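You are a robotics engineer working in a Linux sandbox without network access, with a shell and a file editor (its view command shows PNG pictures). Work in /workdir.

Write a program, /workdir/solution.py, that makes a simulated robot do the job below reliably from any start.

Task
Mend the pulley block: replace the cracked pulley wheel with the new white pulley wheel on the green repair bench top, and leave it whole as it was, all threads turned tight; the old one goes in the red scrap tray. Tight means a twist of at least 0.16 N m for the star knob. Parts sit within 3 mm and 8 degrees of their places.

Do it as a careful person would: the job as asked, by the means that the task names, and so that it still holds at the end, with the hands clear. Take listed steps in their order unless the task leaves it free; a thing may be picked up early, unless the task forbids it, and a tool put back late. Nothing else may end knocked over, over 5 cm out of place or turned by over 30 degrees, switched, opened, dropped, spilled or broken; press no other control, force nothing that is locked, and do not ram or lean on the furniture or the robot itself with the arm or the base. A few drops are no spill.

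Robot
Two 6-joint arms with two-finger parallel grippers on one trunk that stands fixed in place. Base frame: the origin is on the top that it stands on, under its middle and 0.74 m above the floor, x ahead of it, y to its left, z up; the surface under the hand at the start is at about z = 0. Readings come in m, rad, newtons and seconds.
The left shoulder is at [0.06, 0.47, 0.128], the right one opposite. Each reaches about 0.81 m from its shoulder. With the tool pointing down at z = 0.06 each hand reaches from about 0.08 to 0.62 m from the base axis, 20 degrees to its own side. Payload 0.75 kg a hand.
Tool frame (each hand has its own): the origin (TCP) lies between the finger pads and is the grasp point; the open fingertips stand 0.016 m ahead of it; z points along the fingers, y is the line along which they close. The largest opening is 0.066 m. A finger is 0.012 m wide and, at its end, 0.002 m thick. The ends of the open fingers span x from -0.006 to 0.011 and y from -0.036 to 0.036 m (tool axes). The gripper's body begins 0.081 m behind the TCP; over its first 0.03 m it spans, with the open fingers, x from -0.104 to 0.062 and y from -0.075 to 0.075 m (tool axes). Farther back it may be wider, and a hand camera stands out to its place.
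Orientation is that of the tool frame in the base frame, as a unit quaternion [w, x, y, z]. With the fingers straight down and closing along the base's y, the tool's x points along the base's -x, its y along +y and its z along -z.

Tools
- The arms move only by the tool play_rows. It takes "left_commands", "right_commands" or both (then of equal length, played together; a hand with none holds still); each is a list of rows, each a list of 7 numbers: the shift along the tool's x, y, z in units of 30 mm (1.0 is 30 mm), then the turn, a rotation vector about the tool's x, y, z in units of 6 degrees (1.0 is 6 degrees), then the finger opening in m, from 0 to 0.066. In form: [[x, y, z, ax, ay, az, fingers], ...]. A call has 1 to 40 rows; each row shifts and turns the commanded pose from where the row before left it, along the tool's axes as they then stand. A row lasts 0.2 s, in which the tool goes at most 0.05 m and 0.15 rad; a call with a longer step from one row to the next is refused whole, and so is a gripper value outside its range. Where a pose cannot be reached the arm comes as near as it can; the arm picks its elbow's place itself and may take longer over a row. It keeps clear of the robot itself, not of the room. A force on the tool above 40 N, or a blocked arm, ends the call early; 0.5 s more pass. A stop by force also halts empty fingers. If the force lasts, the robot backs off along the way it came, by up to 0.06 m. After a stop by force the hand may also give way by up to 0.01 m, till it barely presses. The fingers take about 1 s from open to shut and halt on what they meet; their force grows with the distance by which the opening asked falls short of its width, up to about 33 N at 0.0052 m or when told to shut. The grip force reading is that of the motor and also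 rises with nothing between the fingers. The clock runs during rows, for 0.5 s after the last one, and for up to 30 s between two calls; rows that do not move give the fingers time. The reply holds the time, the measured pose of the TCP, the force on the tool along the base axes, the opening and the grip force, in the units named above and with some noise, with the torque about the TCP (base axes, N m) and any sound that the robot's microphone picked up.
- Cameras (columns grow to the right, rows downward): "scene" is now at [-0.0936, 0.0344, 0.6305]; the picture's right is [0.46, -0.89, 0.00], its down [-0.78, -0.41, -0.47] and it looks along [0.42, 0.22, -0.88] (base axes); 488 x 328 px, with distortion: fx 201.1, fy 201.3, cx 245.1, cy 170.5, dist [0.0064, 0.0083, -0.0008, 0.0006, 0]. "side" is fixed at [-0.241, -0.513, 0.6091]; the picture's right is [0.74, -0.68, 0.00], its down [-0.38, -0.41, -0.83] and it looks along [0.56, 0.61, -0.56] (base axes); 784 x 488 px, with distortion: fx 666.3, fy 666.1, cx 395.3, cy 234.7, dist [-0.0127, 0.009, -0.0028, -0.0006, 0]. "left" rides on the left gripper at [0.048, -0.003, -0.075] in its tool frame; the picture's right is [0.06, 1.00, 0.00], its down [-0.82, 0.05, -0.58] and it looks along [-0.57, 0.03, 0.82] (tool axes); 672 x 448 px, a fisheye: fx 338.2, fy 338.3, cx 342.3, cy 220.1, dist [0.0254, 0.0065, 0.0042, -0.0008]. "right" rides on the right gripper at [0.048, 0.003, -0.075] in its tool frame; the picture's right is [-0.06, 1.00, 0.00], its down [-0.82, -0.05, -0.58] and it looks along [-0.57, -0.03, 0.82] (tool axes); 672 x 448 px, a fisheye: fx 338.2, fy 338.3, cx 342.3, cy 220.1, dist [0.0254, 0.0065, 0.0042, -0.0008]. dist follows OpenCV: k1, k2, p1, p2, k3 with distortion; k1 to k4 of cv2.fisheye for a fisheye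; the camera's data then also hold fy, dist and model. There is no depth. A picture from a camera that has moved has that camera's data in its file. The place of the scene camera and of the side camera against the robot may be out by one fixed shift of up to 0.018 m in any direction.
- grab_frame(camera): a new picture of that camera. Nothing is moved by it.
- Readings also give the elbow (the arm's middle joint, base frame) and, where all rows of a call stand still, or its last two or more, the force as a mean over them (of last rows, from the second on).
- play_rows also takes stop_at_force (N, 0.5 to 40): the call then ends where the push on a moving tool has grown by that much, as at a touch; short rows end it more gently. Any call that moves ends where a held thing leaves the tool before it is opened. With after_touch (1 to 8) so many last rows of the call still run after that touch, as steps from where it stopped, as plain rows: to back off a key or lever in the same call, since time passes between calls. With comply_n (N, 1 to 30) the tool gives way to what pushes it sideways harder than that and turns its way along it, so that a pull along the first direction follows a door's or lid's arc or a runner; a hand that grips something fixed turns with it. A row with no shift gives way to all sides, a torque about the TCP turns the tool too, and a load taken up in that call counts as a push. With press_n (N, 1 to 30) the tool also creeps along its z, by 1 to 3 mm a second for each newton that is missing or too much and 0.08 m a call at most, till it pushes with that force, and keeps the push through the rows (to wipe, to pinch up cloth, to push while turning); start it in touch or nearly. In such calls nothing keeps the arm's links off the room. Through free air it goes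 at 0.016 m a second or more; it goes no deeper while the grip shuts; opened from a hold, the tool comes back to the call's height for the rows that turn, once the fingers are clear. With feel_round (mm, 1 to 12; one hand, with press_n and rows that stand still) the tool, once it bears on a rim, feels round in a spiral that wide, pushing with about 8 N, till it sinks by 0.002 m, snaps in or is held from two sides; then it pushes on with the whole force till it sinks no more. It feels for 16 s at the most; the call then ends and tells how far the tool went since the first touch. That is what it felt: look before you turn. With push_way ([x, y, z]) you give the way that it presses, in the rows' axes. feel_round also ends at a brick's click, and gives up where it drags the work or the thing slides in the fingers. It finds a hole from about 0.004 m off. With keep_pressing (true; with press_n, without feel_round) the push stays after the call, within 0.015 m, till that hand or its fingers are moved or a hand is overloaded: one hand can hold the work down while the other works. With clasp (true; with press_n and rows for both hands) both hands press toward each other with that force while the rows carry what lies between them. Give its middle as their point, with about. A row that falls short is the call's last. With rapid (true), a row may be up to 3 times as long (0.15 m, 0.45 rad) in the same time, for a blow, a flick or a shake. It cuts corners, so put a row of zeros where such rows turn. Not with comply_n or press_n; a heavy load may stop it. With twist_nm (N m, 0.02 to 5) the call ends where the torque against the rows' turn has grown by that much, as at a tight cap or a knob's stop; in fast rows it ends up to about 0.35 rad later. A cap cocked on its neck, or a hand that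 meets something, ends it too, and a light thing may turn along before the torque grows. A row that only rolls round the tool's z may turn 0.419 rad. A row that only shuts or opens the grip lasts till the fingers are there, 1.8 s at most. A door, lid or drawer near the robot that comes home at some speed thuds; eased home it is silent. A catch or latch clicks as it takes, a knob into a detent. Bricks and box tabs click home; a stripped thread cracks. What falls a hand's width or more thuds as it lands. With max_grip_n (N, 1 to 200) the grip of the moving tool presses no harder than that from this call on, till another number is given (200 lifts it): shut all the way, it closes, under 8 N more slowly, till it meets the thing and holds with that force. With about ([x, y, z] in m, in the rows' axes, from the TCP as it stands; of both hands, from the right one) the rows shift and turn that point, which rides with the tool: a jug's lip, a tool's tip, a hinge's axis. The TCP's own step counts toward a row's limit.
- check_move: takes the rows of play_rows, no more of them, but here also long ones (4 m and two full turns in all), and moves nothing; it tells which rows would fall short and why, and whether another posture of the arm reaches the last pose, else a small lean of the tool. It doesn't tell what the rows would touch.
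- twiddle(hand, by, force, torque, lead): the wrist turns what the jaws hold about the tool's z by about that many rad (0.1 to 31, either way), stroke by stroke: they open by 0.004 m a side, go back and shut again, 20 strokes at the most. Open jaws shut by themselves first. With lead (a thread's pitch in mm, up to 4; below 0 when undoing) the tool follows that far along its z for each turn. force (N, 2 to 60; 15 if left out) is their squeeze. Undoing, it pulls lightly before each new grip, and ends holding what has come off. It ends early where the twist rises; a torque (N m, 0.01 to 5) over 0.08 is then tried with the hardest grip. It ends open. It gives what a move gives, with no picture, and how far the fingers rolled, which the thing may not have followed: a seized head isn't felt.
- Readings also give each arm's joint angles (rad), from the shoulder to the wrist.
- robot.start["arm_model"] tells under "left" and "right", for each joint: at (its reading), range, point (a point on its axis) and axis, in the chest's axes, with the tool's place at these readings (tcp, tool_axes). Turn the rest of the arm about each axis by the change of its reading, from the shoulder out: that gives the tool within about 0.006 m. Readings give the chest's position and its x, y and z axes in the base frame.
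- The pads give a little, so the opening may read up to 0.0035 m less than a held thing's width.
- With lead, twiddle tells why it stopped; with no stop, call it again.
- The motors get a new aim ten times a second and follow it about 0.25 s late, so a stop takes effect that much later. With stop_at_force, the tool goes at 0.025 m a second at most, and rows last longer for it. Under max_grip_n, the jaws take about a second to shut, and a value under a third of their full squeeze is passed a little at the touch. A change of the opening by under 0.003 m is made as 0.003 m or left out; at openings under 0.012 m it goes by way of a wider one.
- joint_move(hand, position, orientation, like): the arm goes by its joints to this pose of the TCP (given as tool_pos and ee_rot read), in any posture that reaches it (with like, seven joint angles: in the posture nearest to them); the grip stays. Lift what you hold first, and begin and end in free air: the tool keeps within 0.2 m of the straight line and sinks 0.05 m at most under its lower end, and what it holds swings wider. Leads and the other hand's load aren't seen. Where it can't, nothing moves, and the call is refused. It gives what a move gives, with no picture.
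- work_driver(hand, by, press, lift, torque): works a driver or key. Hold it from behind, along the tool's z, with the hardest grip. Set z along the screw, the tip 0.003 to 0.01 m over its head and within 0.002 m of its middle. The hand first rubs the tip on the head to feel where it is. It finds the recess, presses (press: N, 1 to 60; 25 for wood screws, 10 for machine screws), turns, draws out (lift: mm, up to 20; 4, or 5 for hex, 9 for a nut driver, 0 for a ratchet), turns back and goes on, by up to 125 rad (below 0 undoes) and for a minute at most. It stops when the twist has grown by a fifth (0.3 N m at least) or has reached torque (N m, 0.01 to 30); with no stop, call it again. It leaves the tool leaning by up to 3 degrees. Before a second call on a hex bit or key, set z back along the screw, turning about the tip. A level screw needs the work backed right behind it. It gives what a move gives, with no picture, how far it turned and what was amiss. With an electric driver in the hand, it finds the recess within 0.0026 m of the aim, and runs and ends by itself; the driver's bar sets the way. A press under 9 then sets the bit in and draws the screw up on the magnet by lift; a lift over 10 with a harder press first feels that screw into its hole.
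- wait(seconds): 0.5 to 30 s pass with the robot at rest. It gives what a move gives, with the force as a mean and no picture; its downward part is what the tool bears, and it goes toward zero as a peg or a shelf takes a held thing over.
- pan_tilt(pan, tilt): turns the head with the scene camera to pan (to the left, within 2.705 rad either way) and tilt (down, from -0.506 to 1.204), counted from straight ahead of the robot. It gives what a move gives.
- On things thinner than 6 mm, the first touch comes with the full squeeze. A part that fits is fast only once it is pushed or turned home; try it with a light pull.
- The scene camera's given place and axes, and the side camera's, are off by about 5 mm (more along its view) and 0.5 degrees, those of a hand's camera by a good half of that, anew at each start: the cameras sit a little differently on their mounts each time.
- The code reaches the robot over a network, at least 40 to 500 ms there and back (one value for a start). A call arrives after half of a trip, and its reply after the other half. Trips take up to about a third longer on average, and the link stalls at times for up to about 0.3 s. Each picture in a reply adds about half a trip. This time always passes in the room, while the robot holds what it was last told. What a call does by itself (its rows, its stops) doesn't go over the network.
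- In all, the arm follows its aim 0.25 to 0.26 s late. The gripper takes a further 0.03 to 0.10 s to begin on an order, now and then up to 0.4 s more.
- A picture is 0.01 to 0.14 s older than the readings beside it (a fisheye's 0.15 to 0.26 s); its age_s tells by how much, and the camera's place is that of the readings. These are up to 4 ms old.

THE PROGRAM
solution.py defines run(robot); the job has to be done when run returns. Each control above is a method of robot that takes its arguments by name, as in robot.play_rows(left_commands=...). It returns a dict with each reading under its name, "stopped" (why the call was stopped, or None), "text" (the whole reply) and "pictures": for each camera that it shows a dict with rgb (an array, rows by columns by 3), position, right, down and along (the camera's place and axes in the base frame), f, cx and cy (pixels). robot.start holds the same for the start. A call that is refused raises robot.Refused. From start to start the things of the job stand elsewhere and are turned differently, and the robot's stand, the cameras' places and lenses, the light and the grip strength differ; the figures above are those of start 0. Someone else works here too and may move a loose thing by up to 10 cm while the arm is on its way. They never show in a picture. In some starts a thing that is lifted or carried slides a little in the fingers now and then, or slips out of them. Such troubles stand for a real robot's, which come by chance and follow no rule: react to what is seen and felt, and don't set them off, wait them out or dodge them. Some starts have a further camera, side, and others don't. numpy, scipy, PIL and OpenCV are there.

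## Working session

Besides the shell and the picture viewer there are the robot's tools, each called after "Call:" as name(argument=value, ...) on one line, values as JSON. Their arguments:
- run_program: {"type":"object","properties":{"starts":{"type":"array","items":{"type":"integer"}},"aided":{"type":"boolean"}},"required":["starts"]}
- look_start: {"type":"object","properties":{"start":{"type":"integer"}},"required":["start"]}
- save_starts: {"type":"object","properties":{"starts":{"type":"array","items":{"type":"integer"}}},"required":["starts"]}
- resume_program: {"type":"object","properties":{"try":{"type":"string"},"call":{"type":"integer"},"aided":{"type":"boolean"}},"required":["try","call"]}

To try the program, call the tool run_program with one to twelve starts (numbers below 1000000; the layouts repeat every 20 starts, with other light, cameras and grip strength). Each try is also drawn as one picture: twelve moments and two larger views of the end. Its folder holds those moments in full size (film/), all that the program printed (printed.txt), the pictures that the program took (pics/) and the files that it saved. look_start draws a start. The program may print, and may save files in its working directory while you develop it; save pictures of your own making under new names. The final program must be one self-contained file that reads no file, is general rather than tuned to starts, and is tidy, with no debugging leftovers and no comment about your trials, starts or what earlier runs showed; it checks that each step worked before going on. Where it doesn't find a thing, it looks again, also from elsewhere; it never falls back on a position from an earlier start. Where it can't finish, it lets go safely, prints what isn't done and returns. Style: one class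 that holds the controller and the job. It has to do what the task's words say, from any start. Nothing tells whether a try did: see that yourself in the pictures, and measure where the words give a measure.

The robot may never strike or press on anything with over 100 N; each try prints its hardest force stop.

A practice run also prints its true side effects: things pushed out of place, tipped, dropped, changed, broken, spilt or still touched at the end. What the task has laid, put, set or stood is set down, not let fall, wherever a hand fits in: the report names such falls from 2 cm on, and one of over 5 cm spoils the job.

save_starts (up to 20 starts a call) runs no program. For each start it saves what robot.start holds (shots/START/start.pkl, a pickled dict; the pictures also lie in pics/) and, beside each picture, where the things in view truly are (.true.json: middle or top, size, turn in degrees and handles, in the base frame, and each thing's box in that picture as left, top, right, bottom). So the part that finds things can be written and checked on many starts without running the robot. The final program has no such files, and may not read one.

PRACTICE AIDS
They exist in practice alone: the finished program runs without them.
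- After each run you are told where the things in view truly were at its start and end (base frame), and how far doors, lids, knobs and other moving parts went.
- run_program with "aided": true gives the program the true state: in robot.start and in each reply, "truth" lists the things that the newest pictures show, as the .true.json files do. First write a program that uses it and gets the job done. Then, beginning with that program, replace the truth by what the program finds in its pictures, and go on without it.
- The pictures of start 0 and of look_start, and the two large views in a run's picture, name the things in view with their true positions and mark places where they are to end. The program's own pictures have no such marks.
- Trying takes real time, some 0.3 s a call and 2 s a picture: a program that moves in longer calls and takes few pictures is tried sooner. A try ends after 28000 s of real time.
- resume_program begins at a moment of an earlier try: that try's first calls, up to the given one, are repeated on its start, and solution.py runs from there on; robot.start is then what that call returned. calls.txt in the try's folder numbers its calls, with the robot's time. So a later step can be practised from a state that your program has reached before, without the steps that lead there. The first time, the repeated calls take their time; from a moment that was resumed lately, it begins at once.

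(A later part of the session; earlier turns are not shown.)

Call:
run_program(starts=[160,161,162,163,164,165,166,167,168,169], aided=false)

```text
start 160: the program ran to its end; ended at 954 s after 382 calls; force stops 0; side effects: none; picture: runs/038_start160/film.png
truly, at the start (base frame, m): white pulley wheel middle [0.25, 0.101, 0.037], turned -90.0 degrees; white pulley wheel middle [0.175, 0.279, 0.009], turned 71.0 degrees; cover plate middle [0.25, 0.058, 0.058], turned -90.0 degrees; thick washer middle [0.25, 0.101, 0.066], turned -90.0 degrees; thick washer middle [0.25, 0.015, 0.066], turned -90.0 degrees; star knob middle [0.25, 0.101, 0.084], turned -90.0 degrees; star knob middle [0.25, 0.015, 0.084], turned -90.0 degrees; cracked pulley wheel middle [0.25, 0.015, 0.037], turned -90.0 degrees; red scrap tray top [0.174, -0.145, 0.004], turned -79.0 degrees; pulley leaflet middle [0.513, -0.055, 0.133], turned -86.0 degrees; axle plate middle [0.25, 0.058, 0.047], turned -90.0 degrees; tap body middle [0.318, -0.312, 0.032], turned -90.0 degrees; red scrap tray middle [0.174, -0.145, 0.016], turned -79.0 degrees; valve stem middle [0.23, -0.287, 0.041], turned -90.0 degrees; valve stem middle [0.23, -0.332, 0.041], turned -90.0 degrees; black gasket middle [0.23, -0.374, 0.039], turned -90.0 degrees
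truly, at the end (base frame, m): white pulley wheel middle [0.25, 0.101, 0.037], turned -90.0 degrees; white pulley wheel middle [0.249, 0.015, 0.037], turned 41.0 degrees; cover plate middle [0.251, 0.057, 0.058], turned -90.0 degrees; thick washer middle [0.25, 0.1, 0.066], turned -88.0 degrees; thick washer middle [0.25, 0.015, 0.066], turned -135.0 degrees; star knob middle [0.25, 0.101, 0.084], turned -32.0 degrees; star knob middle [0.25, 0.015, 0.084], turned 89.0 degrees; cracked pulley wheel middle [0.174, -0.141, 0.013], turned -105.0 degrees; red scrap tray top [0.174, -0.144, 0.004], turned -79.0 degrees; black gasket middle [0.23, -0.374, 0.039], turned -90.0 degrees; black gasket middle [0.23, -0.416, 0.039], turned -90.0 degrees; tap body middle [0.318, -0.392, 0.032], turned -90.0 degrees; valve stem middle [0.23, -0.332, 0.041], turned -90.0 degrees; tap body middle [0.318, -0.312, 0.032], turned -90.0 degrees; valve stem middle [0.23, -0.287, 0.041], turned -90.0 degrees; red scrap tray middle [0.174, -0.144, 0.016], turned -79.0 degrees

start 161: the program ran to its end; ended at 781 s after 358 calls; force stops 0; side effects: none; picture: runs/038_start161/film.png
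truly, at the start (base frame, m): white pulley wheel middle [0.25, 0.1, 0.037], turned -90.0 degrees; white pulley wheel middle [0.351, 0.064, 0.009], turned 30.0 degrees; cover plate middle [0.25, 0.057, 0.058], turned -90.0 degrees; thick washer middle [0.25, 0.1, 0.066], turned -90.0 degrees; thick washer middle [0.25, 0.014, 0.066], turned -90.0 degrees; star knob middle [0.25, 0.1, 0.084], turned -90.0 degrees; star knob middle [0.25, 0.014, 0.084], turned -90.0 degrees; cracked pulley wheel middle [0.25, 0.015, 0.037], turned -90.0 degrees; red scrap tray top [0.135, -0.131, 0.004], turned -85.0 degrees; axle plate middle [0.25, 0.057, 0.047], turned -90.0 degrees; red scrap tray middle [0.135, -0.131, 0.016], turned -85.0 degrees; valve stem middle [0.23, -0.288, 0.041], turned -90.0 degrees; tap body middle [0.318, -0.312, 0.032], turned -90.0 degrees; valve stem middle [0.23, -0.333, 0.041], turned -90.0 degrees; pulley leaflet middle [0.559, -0.046, 0.133], turned -76.0 degrees; black gasket middle [0.23, -0.374, 0.039], turned -90.0 degrees
truly, at the end (base frame, m): white pulley wheel middle [0.25, 0.1, 0.037], turned -90.0 degrees; white pulley wheel middle [0.25, 0.014, 0.037], turned 14.0 degrees; cover plate middle [0.25, 0.058, 0.058], turned -90.0 degrees; thick washer middle [0.25, 0.1, 0.066], turned -105.0 degrees; thick washer middle [0.25, 0.015, 0.066], turned -60.0 degrees; star knob middle [0.25, 0.1, 0.084], turned 97.0 degrees; star knob middle [0.25, 0.014, 0.084], turned 153.0 degrees; cracked pulley wheel middle [0.133, -0.131, 0.013], turned -105.0 degrees; red scrap tray top [0.135, -0.131, 0.004], turned -85.0 degrees; black gasket middle [0.23, -0.416, 0.039], turned -90.0 degrees; black gasket middle [0.23, -0.374, 0.039], turned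 -90.0 degrees; tap body middle [0.318, -0.392, 0.032], turned -90.0 degrees; valve stem middle [0.23, -0.333, 0.041], turned -90.0 degrees; tap body middle [0.318, -0.312, 0.032], turned -90.0 degrees; valve stem middle [0.23, -0.288, 0.041], turned -90.0 degrees; red scrap tray middle [0.135, -0.131, 0.016], turned -85.0 degrees
truly, parts that move: yellow welcome box lid flap turns from 90 (shut) to 0 (open) degrees: 0 at the start, 0 to 0 on the way, 0 at the end

start 162: the program ran to its end; ended at 770 s after 361 calls; force stops 0; side effects: none; picture: runs/038_start162/film.png
truly, at the start (base frame, m): white pulley wheel middle [0.25, 0.101, 0.037], turned -90.0 degrees; white pulley wheel middle [0.154, 0.154, 0.009], turned 176.0 degrees; cover plate middle [0.25, 0.058, 0.058], turned -90.0 degrees; thick washer middle [0.25, 0.101, 0.066], turned -90.0 degrees; thick washer middle [0.25, 0.015, 0.066], turned -90.0 degrees; star knob middle [0.25, 0.101, 0.084], turned -90.0 degrees; star knob middle [0.25, 0.015, 0.084], turned -90.0 degrees; cracked pulley wheel middle [0.25, 0.015, 0.037], turned -90.0 degrees; red scrap tray top [0.134, -0.154, 0.004], turned -87.0 degrees; axle plate middle [0.25, 0.058, 0.047], turned -90.0 degrees; red scrap tray middle [0.134, -0.154, 0.016], turned -87.0 degrees; valve stem middle [0.23, -0.287, 0.041], turned -90.0 degrees; pulley leaflet middle [0.543, 0.145, 0.133], turned -86.0 degrees; tap body middle [0.318, -0.312, 0.032], turned -90.0 degrees; valve stem middle [0.23, -0.332, 0.041], turned -90.0 degrees; black gasket middle [0.23, -0.374, 0.039], turned -90.0 degrees
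truly, at the end (base frame, m): white pulley wheel middle [0.25, 0.1, 0.037], turned -90.0 degrees; white pulley wheel middle [0.25, 0.015, 0.037], turned 146.0 degrees; cover plate middle [0.25, 0.058, 0.058], turned -90.0 degrees; thick washer middle [0.251, 0.101, 0.066], turned -98.0 degrees; thick washer middle [0.25, 0.015, 0.066], turned -45.0 degrees; star knob middle [0.25, 0.101, 0.084], turned 94.0 degrees; star knob middle [0.25, 0.015, 0.084], turned 145.0 degrees; cracked pulley wheel middle [0.134, -0.156, 0.013], turned -105.0 degrees; red scrap tray top [0.134, -0.154, 0.004], turned -87.0 degrees; black gasket middle [0.23, -0.374, 0.039], turned -90.0 degrees; black gasket middle [0.23, -0.416, 0.039], turned -90.0 degrees; tap body middle [0.318, -0.392, 0.032], turned -90.0 degrees; valve stem middle [0.23, -0.332, 0.041], turned -90.0 degrees; tap body middle [0.318, -0.312, 0.032], turned -90.0 degrees; valve stem middle [0.23, -0.287, 0.041], turned -90.0 degrees; red scrap tray middle [0.134, -0.154, 0.016], turned -87.0 degrees
truly, parts that move: yellow welcome box lid flap turns from 90 (shut) to 0 (open) degrees: 0 at the start, 0 to 0 on the way, 0 at the end

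start 163: the program ran to its end; ended at 778 s after 359 calls; force stops 0; side effects: none; picture: runs/038_start163/film.png
truly, at the start (base frame, m): white pulley wheel middle [0.25, 0.101, 0.037], turned -90.0 degrees; white pulley wheel middle [0.368, 0.029, 0.009], turned 66.0 degrees; cover plate middle [0.25, 0.058, 0.058], turned -90.0 degrees; thick washer middle [0.25, 0.101, 0.066], turned -90.0 degrees; thick washer middle [0.25, 0.015, 0.066], turned -90.0 degrees; star knob middle [0.25, 0.101, 0.084], turned -90.0 degrees; star knob middle [0.25, 0.015, 0.084], turned -90.0 degrees; cracked pulley wheel middle [0.25, 0.015, 0.037], turned -90.0 degrees; red scrap tray top [0.343, -0.144, 0.004], turned -74.0 degrees; red scrap tray middle [0.343, -0.144, 0.016], turned -74.0 degrees; axle plate middle [0.25, 0.058, 0.047], turned -90.0 degrees; pulley leaflet middle [0.556, -0.073, 0.133], turned -97.0 degrees; tap body middle [0.318, -0.312, 0.032], turned -90.0 degrees; valve stem middle [0.23, -0.287, 0.041], turned -90.0 degrees; valve stem middle [0.23, -0.332, 0.041], turned -90.0 degrees; black gasket middle [0.23, -0.374, 0.039], turned -90.0 degrees
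truly, at the end (base frame, m): white pulley wheel middle [0.25, 0.101, 0.037], turned -90.0 degrees; white pulley wheel middle [0.249, 0.015, 0.037], turned 51.0 degrees; cover plate middle [0.25, 0.057, 0.058], turned -90.0 degrees; thick washer middle [0.251, 0.101, 0.066], turned -136.0 degrees; thick washer middle [0.25, 0.015, 0.066], turned -121.0 degrees; star knob middle [0.25, 0.101, 0.084], turned 150.0 degrees; star knob middle [0.25, 0.015, 0.084], turned -93.0 degrees; cracked pulley wheel middle [0.342, -0.144, 0.013], turned -135.0 degrees; red scrap tray top [0.343, -0.144, 0.004], turned -74.0 degrees; black gasket middle [0.23, -0.416, 0.039], turned -90.0 degrees; black gasket middle [0.23, -0.374, 0.039], turned -90.0 degrees; tap body middle [0.318, -0.392, 0.032], turned -90.0 degrees; valve stem middle [0.23, -0.332, 0.041], turned -90.0 degrees; tap body middle [0.318, -0.312, 0.032], turned -90.0 degrees; valve stem middle [0.23, -0.287, 0.041], turned -90.0 degrees; red scrap tray middle [0.343, -0.144, 0.016], turned -74.0 degrees

start 164: the program ran to its end; ended at 811 s after 376 calls; force stops 0; side effects: none; picture: runs/038_start164/film.png
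truly, at the start (base frame, m): white pulley wheel middle [0.25, 0.051, 0.037], turned -90.0 degrees; white pulley wheel middle [0.231, 0.201, 0.009], turned -165.0 degrees; cover plate middle [0.25, 0.008, 0.058], turned -90.0 degrees; thick washer middle [0.25, 0.051, 0.066], turned -90.0 degrees; thick washer middle [0.25, -0.035, 0.066], turned -90.0 degrees; star knob middle [0.25, 0.051, 0.084], turned -90.0 degrees; star knob middle [0.25, -0.035, 0.084], turned -90.0 degrees; cracked pulley wheel middle [0.25, -0.035, 0.037], turned -90.0 degrees; red scrap tray top [0.32, -0.211, 0.004], turned -119.0 degrees; axle plate middle [0.25, 0.008, 0.047], turned -90.0 degrees; red scrap tray middle [0.32, -0.211, 0.016], turned -119.0 degrees; valve stem middle [0.23, -0.337, 0.041], turned -90.0 degrees; tap body middle [0.318, -0.362, 0.032], turned -90.0 degrees; valve stem middle [0.23, -0.382, 0.041], turned -90.0 degrees; black gasket middle [0.23, -0.424, 0.039], turned -90.0 degrees; pulley leaflet middle [0.622, 0.016, 0.133], turned -89.0 degrees
truly, at the end (base frame, m): white pulley wheel middle [0.25, 0.051, 0.037], turned -90.0 degrees; white pulley wheel middle [0.25, -0.035, 0.037], turned 164.0 degrees; cover plate middle [0.251, 0.008, 0.058], turned -90.0 degrees; thick washer middle [0.251, 0.051, 0.066], turned -104.0 degrees; thick washer middle [0.25, -0.035, 0.066], turned -31.0 degrees; star knob middle [0.25, 0.051, 0.084], turned 89.0 degrees; star knob middle [0.25, -0.035, 0.084], turned 85.0 degrees; cracked pulley wheel middle [0.318, -0.213, 0.013], turned -135.0 degrees; red scrap tray top [0.32, -0.211, 0.004], turned -119.0 degrees; black gasket middle [0.23, -0.424, 0.039], turned -90.0 degrees; valve stem middle [0.23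, -0.382, 0.041], turned -90.0 degrees; tap body middle [0.318, -0.362, 0.032], turned -90.0 degrees; valve stem middle [0.23, -0.337, 0.041], turned -90.0 degrees; tap body middle [0.318, -0.442, 0.032], turned -90.0 degrees; black gasket middle [0.23, -0.466, 0.039], turned -90.0 degrees; red scrap tray middle [0.32, -0.211, 0.016], turned -119.0 degrees
truly, parts that move: yellow welcome box lid flap turns from 90 (shut) to 0 (open) degrees: 0 at the start, 0 to 0 on the way, 0 at the end

start 165: the program ran to its end; ended at 741 s after 367 calls; force stops 0; side effects: none; picture: runs/038_start165/film.png
truly, at the start (base frame, m): white pulley wheel middle [0.25, 0.1, 0.037], turned -90.0 degrees; white pulley wheel middle [0.085, 0.223, 0.009], turned 138.0 degrees; cover plate middle [0.25, 0.057, 0.058], turned -90.0 degrees; thick washer middle [0.25, 0.1, 0.066], turned -90.0 degrees; thick washer middle [0.25, 0.014, 0.066], turned -90.0 degrees; star knob middle [0.25, 0.1, 0.084], turned -90.0 degrees; star knob middle [0.25, 0.014, 0.084], turned -90.0 degrees; cracked pulley wheel middle [0.25, 0.015, 0.037], turned -90.0 degrees; red scrap tray top [0.22, -0.137, 0.004], turned -97.0 degrees; pulley leaflet middle [0.478, 0.069, 0.133], turned -80.0 degrees; red scrap tray middle [0.22, -0.137, 0.016], turned -97.0 degrees; axle plate middle [0.25, 0.057, 0.047], turned -90.0 degrees; tap body middle [0.318, -0.312, 0.032], turned -90.0 degrees; valve stem middle [0.23, -0.288, 0.041], turned -90.0 degrees; valve stem middle [0.23, -0.333, 0.041], turned -90.0 degrees; black gasket middle [0.23, -0.374, 0.039], turned -90.0 degrees
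truly, at the end (base frame, m): white pulley wheel middle [0.25, 0.101, 0.037], turned -90.0 degrees; white pulley wheel middle [0.25, 0.014, 0.037], turned 137.0 degrees; cover plate middle [0.25, 0.057, 0.058], turned -90.0 degrees; thick washer middle [0.25, 0.1, 0.066], turned -90.0 degrees; thick washer middle [0.25, 0.015, 0.066], turned -61.0 degrees; star knob middle [0.25, 0.101, 0.084], turned 97.0 degrees; star knob middle [0.25, 0.015, 0.084], turned 150.0 degrees; cracked pulley wheel middle [0.22, -0.137, 0.013], turned -120.0 degrees; red scrap tray top [0.22, -0.137, 0.004], turned -97.0 degrees; black gasket middle [0.23, -0.416, 0.039], turned -90.0 degrees; black gasket middle [0.23, -0.374, 0.039], turned -90.0 degrees; tap body middle [0.318, -0.392, 0.032], turned -90.0 degrees; valve stem middle [0.23, -0.333, 0.041], turned -90.0 degrees; tap body middle [0.318, -0.312, 0.032], turned -90.0 degrees; valve stem middle [0.23, -0.288, 0.041], turned -90.0 degrees; red scrap tray middle [0.22, -0.137, 0.016], turned -97.0 degrees
truly, parts that move: yellow welcome box lid flap turns from 90 (shut) to 0 (open) degrees: 0 at the start, 0 to 0 on the way, 0 at the end

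start 166: the program ran to its end; ended at 774 s after 363 calls; force stops 0; side effects: none; picture: runs/038_start166/film.png
truly, at the start (base frame, m): white pulley wheel middle [0.25, 0.101, 0.037], turned -90.0 degrees; white pulley wheel middle [0.338, 0.063, 0.009], turned 82.0 degrees; cover plate middle [0.25, 0.058, 0.058], turned -90.0 degrees; thick washer middle [0.25, 0.101, 0.066], turned -90.0 degrees; thick washer middle [0.25, 0.015, 0.066], turned -90.0 degrees; star knob middle [0.25, 0.101, 0.084], turned -90.0 degrees; star knob middle [0.25, 0.015, 0.084], turned -90.0 degrees; cracked pulley wheel middle [0.25, 0.015, 0.037], turned -90.0 degrees; red scrap tray top [0.382, -0.168, 0.004], turned -90.0 degrees; red scrap tray middle [0.382, -0.168, 0.016], turned -90.0 degrees; axle plate middle [0.25, 0.058, 0.047], turned -90.0 degrees; pulley leaflet middle [0.541, 0.13, 0.133], turned -88.0 degrees; tap body middle [0.318, -0.312, 0.032], turned -90.0 degrees; valve stem middle [0.23, -0.287, 0.041], turned -90.0 degrees; valve stem middle [0.23, -0.332, 0.041], turned -90.0 degrees; black gasket middle [0.23, -0.374, 0.039], turned -90.0 degrees
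truly, at the end (base frame, m): white pulley wheel middle [0.25, 0.101, 0.037], turned -90.0 degrees; white pulley wheel middle [0.25, 0.015, 0.037], turned 51.0 degrees; cover plate middle [0.25, 0.058, 0.058], turned -90.0 degrees; thick washer middle [0.25, 0.101, 0.066], turned -135.0 degrees; thick washer middle [0.25, 0.015, 0.066], turned -106.0 degrees; star knob middle [0.25, 0.101, 0.084], turned 156.0 degrees; star knob middle [0.25, 0.015, 0.084], turned -86.0 degrees; cracked pulley wheel middle [0.38, -0.167, 0.013], turned -135.0 degrees; red scrap tray top [0.382, -0.168, 0.004], turned -90.0 degrees; black gasket middle [0.23, -0.416, 0.039], turned -90.0 degrees; black gasket middle [0.23, -0.374, 0.039], turned -90.0 degrees; tap body middle [0.318, -0.392, 0.032], turned -90.0 degrees; valve stem middle [0.23, -0.332, 0.041], turned -90.0 degrees; tap body middle [0.318, -0.312, 0.032], turned -90.0 degrees; valve stem middle [0.23, -0.287, 0.041], turned -90.0 degrees; red scrap tray middle [0.382, -0.168, 0.016], turned -90.0 degrees

start 167: the program ran to its end; ended at 772 s after 386 calls; force stops 0; side effects: none; picture: runs/038_start167/film.png
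truly, at the start (base frame, m): white pulley wheel middle [0.25, 0.1, 0.037], turned -90.0 degrees; white pulley wheel middle [0.239, 0.262, 0.009], turned -50.0 degrees; cover plate middle [0.25, 0.057, 0.058], turned -90.0 degrees; thick washer middle [0.25, 0.1, 0.066], turned -90.0 degrees; thick washer middle [0.25, 0.014, 0.066], turned -90.0 degrees; star knob middle [0.25, 0.1, 0.084], turned -90.0 degrees; star knob middle [0.25, 0.014, 0.084], turned -90.0 degrees; cracked pulley wheel middle [0.25, 0.015, 0.037], turned -90.0 degrees; red scrap tray top [0.347, -0.186, 0.004], turned -114.0 degrees; axle plate middle [0.25, 0.057, 0.047], turned -90.0 degrees; pulley leaflet middle [0.518, 0.188, 0.133], turned -94.0 degrees; red scrap tray middle [0.347, -0.186, 0.016], turned -114.0 degrees; valve stem middle [0.23, -0.288, 0.041], turned -90.0 degrees; tap body middle [0.318, -0.312, 0.032], turned -90.0 degrees; valve stem middle [0.23, -0.333, 0.041], turned -90.0 degrees; black gasket middle [0.23, -0.374, 0.039], turned -90.0 degrees
truly, at the end (base frame, m): white pulley wheel middle [0.25, 0.101, 0.037], turned -90.0 degrees; white pulley wheel middle [0.25, 0.014, 0.037], turned -96.0 degrees; cover plate middle [0.25, 0.057, 0.058], turned -90.0 degrees; thick washer middle [0.251, 0.101, 0.066], turned -90.0 degrees; thick washer middle [0.25, 0.015, 0.066], turned -104.0 degrees; star knob middle [0.25, 0.101, 0.084], turned 153.0 degrees; star knob middle [0.25, 0.015, 0.084], turned -107.0 degrees; cracked pulley wheel middle [0.346, -0.183, 0.013], turned -135.0 degrees; red scrap tray top [0.347, -0.186, 0.004], turned -114.0 degrees; black gasket middle [0.23, -0.416, 0.039], turned -90.0 degrees; black gasket middle [0.23, -0.374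, 0.039], turned -90.0 degrees; tap body middle [0.318, -0.392, 0.032], turned -90.0 degrees; valve stem middle [0.23, -0.333, 0.041], turned -90.0 degrees; tap body middle [0.318, -0.312, 0.032], turned -90.0 degrees; valve stem middle [0.23, -0.288, 0.041], turned -90.0 degrees; red scrap tray middle [0.347, -0.186, 0.016], turned -114.0 degrees

start 168: the program ran to its end; ended at 772 s after 379 calls; force stops 0; side effects: none; picture: runs/038_start168/film.png
truly, at the start (base frame, m): white pulley wheel middle [0.25, 0.151, 0.037], turned -90.0 degrees; white pulley wheel middle [0.287, 0.356, 0.009], turned 81.0 degrees; cover plate middle [0.25, 0.108, 0.058], turned -90.0 degrees; thick washer middle [0.25, 0.151, 0.066], turned -90.0 degrees; thick washer middle [0.25, 0.065, 0.066], turned -90.0 degrees; star knob middle [0.25, 0.151, 0.084], turned -90.0 degrees; star knob middle [0.25, 0.065, 0.084], turned -90.0 degrees; cracked pulley wheel middle [0.25, 0.065, 0.037], turned -90.0 degrees; red scrap tray top [0.149, -0.088, 0.004], turned -117.0 degrees; axle plate middle [0.25, 0.108, 0.047], turned -90.0 degrees; red scrap tray middle [0.149, -0.088, 0.016], turned -117.0 degrees; valve stem middle [0.23, -0.237, 0.041], turned -90.0 degrees; tap body middle [0.318, -0.262, 0.032], turned -90.0 degrees; pulley leaflet middle [0.544, 0.09, 0.133], turned -91.0 degrees; valve stem middle [0.23, -0.282, 0.041], turned -90.0 degrees; black gasket middle [0.23, -0.324, 0.039], turned -90.0 degrees
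truly, at the end (base frame, m): white pulley wheel middle [0.25, 0.151, 0.037], turned -90.0 degrees; white pulley wheel middle [0.25, 0.065, 0.037], turned 22.0 degrees; cover plate middle [0.25, 0.108, 0.058], turned -90.0 degrees; thick washer middle [0.251, 0.151, 0.066], turned 7.0 degrees; thick washer middle [0.25, 0.065, 0.066], turned -75.0 degrees; star knob middle [0.25, 0.151, 0.084], turned 156.0 degrees; star knob middle [0.25, 0.065, 0.084], turned 153.0 degrees; cracked pulley wheel middle [0.149, -0.086, 0.013], turned -75.0 degrees; red scrap tray top [0.149, -0.088, 0.004], turned -117.0 degrees; black gasket middle [0.23, -0.366, 0.039], turned -90.0 degrees; black gasket middle [0.23, -0.324, 0.039], turned -90.0 degrees; tap body middle [0.318, -0.342, 0.032], turned -90.0 degrees; valve stem middle [0.23, -0.282, 0.041], turned -90.0 degrees; tap body middle [0.318, -0.262, 0.032], turned -90.0 degrees; valve stem middle [0.23, -0.237, 0.041], turned -90.0 degrees; axle plate middle [0.25, 0.108, 0.047], turned -90.0 degrees
Trying again, because the washer slipped out of the fingers.

start 169: the program ran to its end; ended at 828 s after 389 calls; force stops 0; side effects: none; picture: runs/038_start169/film.png
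truly, at the start (base frame, m): white pulley wheel middle [0.25, 0.101, 0.037], turned -90.0 degrees; white pulley wheel middle [0.114, 0.336, 0.009], turned -32.0 degrees; cover plate middle [0.25, 0.058, 0.058], turned -90.0 degrees; thick washer middle [0.25, 0.101, 0.066], turned -90.0 degrees; thick washer middle [0.25, 0.015, 0.066], turned -90.0 degrees; star knob middle [0.25, 0.101, 0.084], turned -90.0 degrees; star knob middle [0.25, 0.015, 0.084], turned -90.0 degrees; cracked pulley wheel middle [0.25, 0.015, 0.037], turned -90.0 degrees; red scrap tray top [0.169, -0.146, 0.004], turned -105.0 degrees; pulley leaflet middle [0.499, 0.063, 0.133], turned -100.0 degrees; tap body middle [0.318, -0.312, 0.032], turned -90.0 degrees; valve stem middle [0.23, -0.287, 0.041], turned -90.0 degrees; red scrap tray middle [0.169, -0.146, 0.016], turned -105.0 degrees; axle plate middle [0.25, 0.058, 0.047], turned -90.0 degrees; valve stem middle [0.23, -0.332, 0.041], turned -90.0 degrees; black gasket middle [0.23, -0.374, 0.039], turned -90.0 degrees
truly, at the end (base frame, m): white pulley wheel middle [0.25, 0.1, 0.037], turned -90.0 degrees; white pulley wheel middle [0.25, 0.015, 0.037], turned -37.0 degrees; cover plate middle [0.25, 0.057, 0.058], turned -90.0 degrees; thick washer middle [0.251, 0.101, 0.066], turned -90.0 degrees; thick washer middle [0.25, 0.014, 0.066], turned -91.0 degrees; star knob middle [0.25, 0.101, 0.084], turned 88.0 degrees; star knob middle [0.25, 0.015, 0.084], turned 144.0 degrees; cracked pulley wheel middle [0.168, -0.147, 0.013], turned -105.0 degrees; red scrap tray top [0.169, -0.146, 0.004], turned -105.0 degrees; black gasket middle [0.23, -0.374, 0.039], turned -90.0 degrees; black gasket middle [0.23, -0.416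, 0.039], turned -90.0 degrees; tap body middle [0.318, -0.392, 0.032], turned -90.0 degrees; valve stem middle [0.23, -0.332, 0.041], turned -90.0 degrees; tap body middle [0.318, -0.312, 0.032], turned -90.0 degrees; valve stem middle [0.23, -0.287, 0.041], turned -90.0 degrees; red scrap tray middle [0.169, -0.146, 0.016], turned -105.0 degrees
truly, parts that move: yellow welcome box lid flap turns from 90 (shut) to 0 (open) degrees: 0 at the start, 0 to 0 on the way, 0 at the end
```

View /workdir/runs/038_start168/film.png

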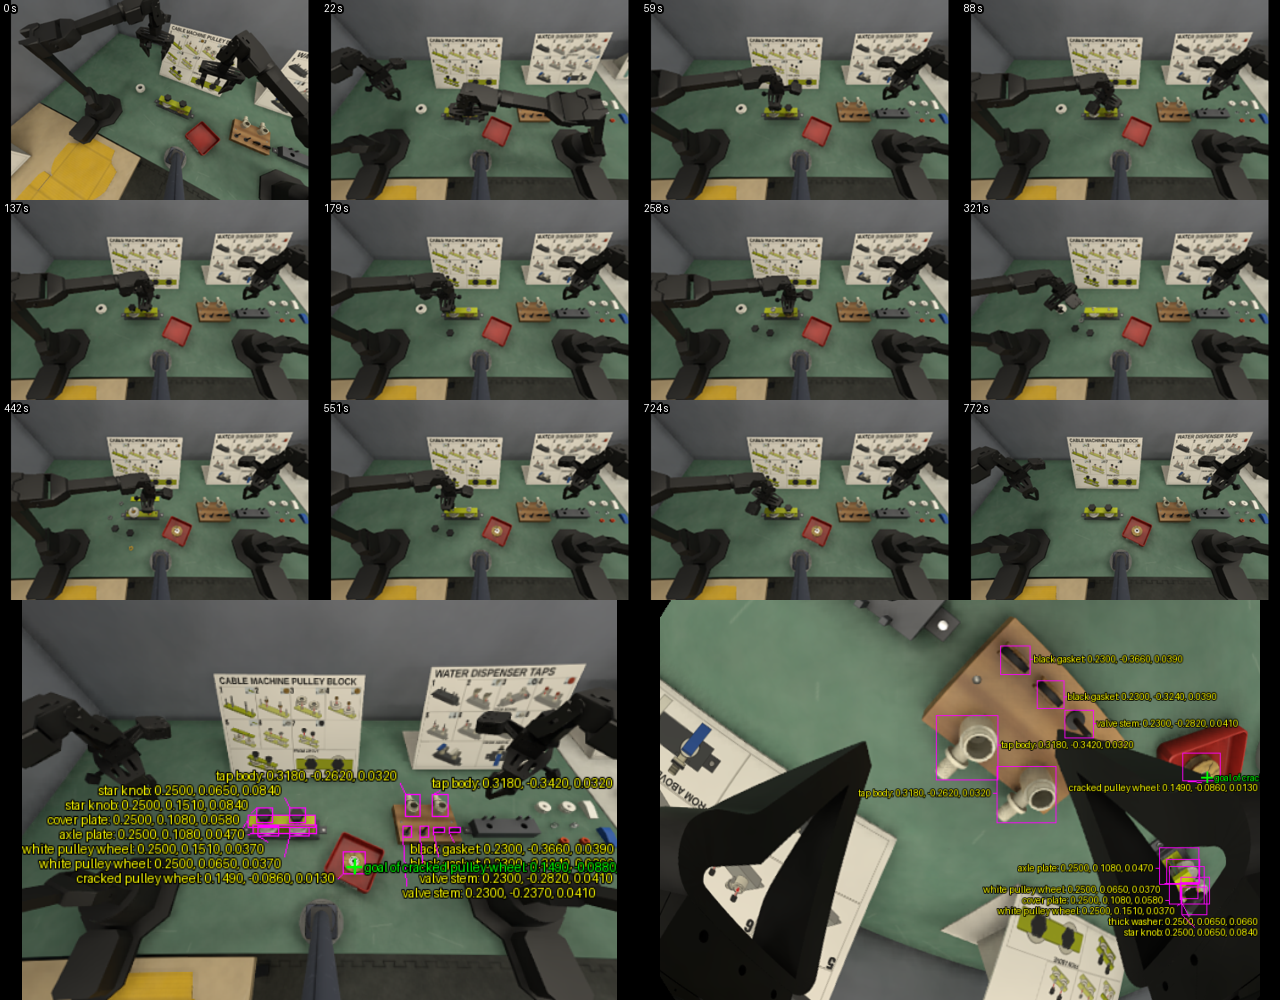

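```bash
cd /workdir && ls runs/038_start160 && head -c 1500 runs/038_start160/calls.txt && echo ... && tail -n 14 runs/038_start160/calls.txt | cut -c1-400; for d in runs/038_*; do echo $d; cat $d/printed.txt; done
```

```text
calls.txt
film
film.png
pics
printed.txt
solution.py
1 3.8 s play_rows
2 8.3 s play_rows
3 9.9 s pan_tilt
4 10.4 s grab_frame
5 17.8 s play_rows
6 18.3 s grab_frame
7 23.9 s play_rows
8 24.4 s grab_frame
9 30.1 s play_rows
10 30.7 s grab_frame
11 34.4 s play_rows
12 34.9 s grab_frame
13 38.5 s play_rows
14 39.1 s grab_frame
15 45.4 s play_rows
16 49.7 s play_rows
17 50.2 s grab_frame
18 55.8 s play_rows
19 56.3 s grab_frame
20 62.0 s play_rows
21 62.5 s grab_frame
22 66.2 s play_rows
23 66.8 s grab_frame
24 70.3 s play_rows
25 70.9 s grab_frame
26 76.8 s play_rows
27 77.3 s grab_frame
28 79.2 s play_rows
29 81.9 s play_rows
30 83.4 s play_rows
31 85.0 s play_rows
32 87.6 s play_rows
33 92.2 s play_rows
34 96.8 s play_rows
35 101.8 s play_rows
36 106.5 s play_rows
37 111.1 s play_rows
38 115.7 s play_rows
39 120.6 s play_rows
40 124.8 s play_rows
41 129.7 s play_rows
42 134.7 s play_rows
43 139.5 s play_rows
44 143.8 s play_rows
45 148.5 s play_rows
46 152.7 s play_rows
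47 157.4 s play_rows
48 160.0 s play_rows
49 161.8 s play_rows
50 163.7 s play_rows
51 165.9 s play_rows
52 175.6 s play_rows
53 177.4 s play_rows
54 177.9 s grab_frame
55 180.8 s play_rows
56 182.9 s play_rows
57 184.1 s play_rows
58 185.6 s play_rows
59 187.7 s play_rows
60 188.2 s grab_frame
61 192.7 s play_rows
62 193.4 s grab_frame
63 195.4 s play_rows
64 196.9 s play_rows
65 199.5 s play_rows
66 200.9 s play_rows
67 202.5 s play_rows
68 203.9 s play_rows
69 206.4 s play_rows
70 211.1 s play_rows
71 215.8 s play_rows
72 221.0 s play_rows
73 226.2 s play_rows...
369 931.2 s play_rows
370 932.7 s play_rows
371 934.1 s play_rows
372 935.5 s play_rows
373 936.9 s play_rows
374 938.4 s play_rows
375 939.9 s play_rows
376 941.3 s play_rows
377 942.7 s play_rows
378 944.2 s play_rows
379 945.7 s play_rows
380 947.8 s play_rows
381 948.4 s grab_frame
382 954.0 s play_rows
runs/038_start160
runs/038_start161
runs/038_start162
runs/038_start163
runs/038_start164
runs/038_start165
runs/038_start166
runs/038_start167
runs/038_start168
Trying again, because the washer slipped out of the fingers.
runs/038_start169
v11 as solution.py at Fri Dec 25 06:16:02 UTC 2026
```

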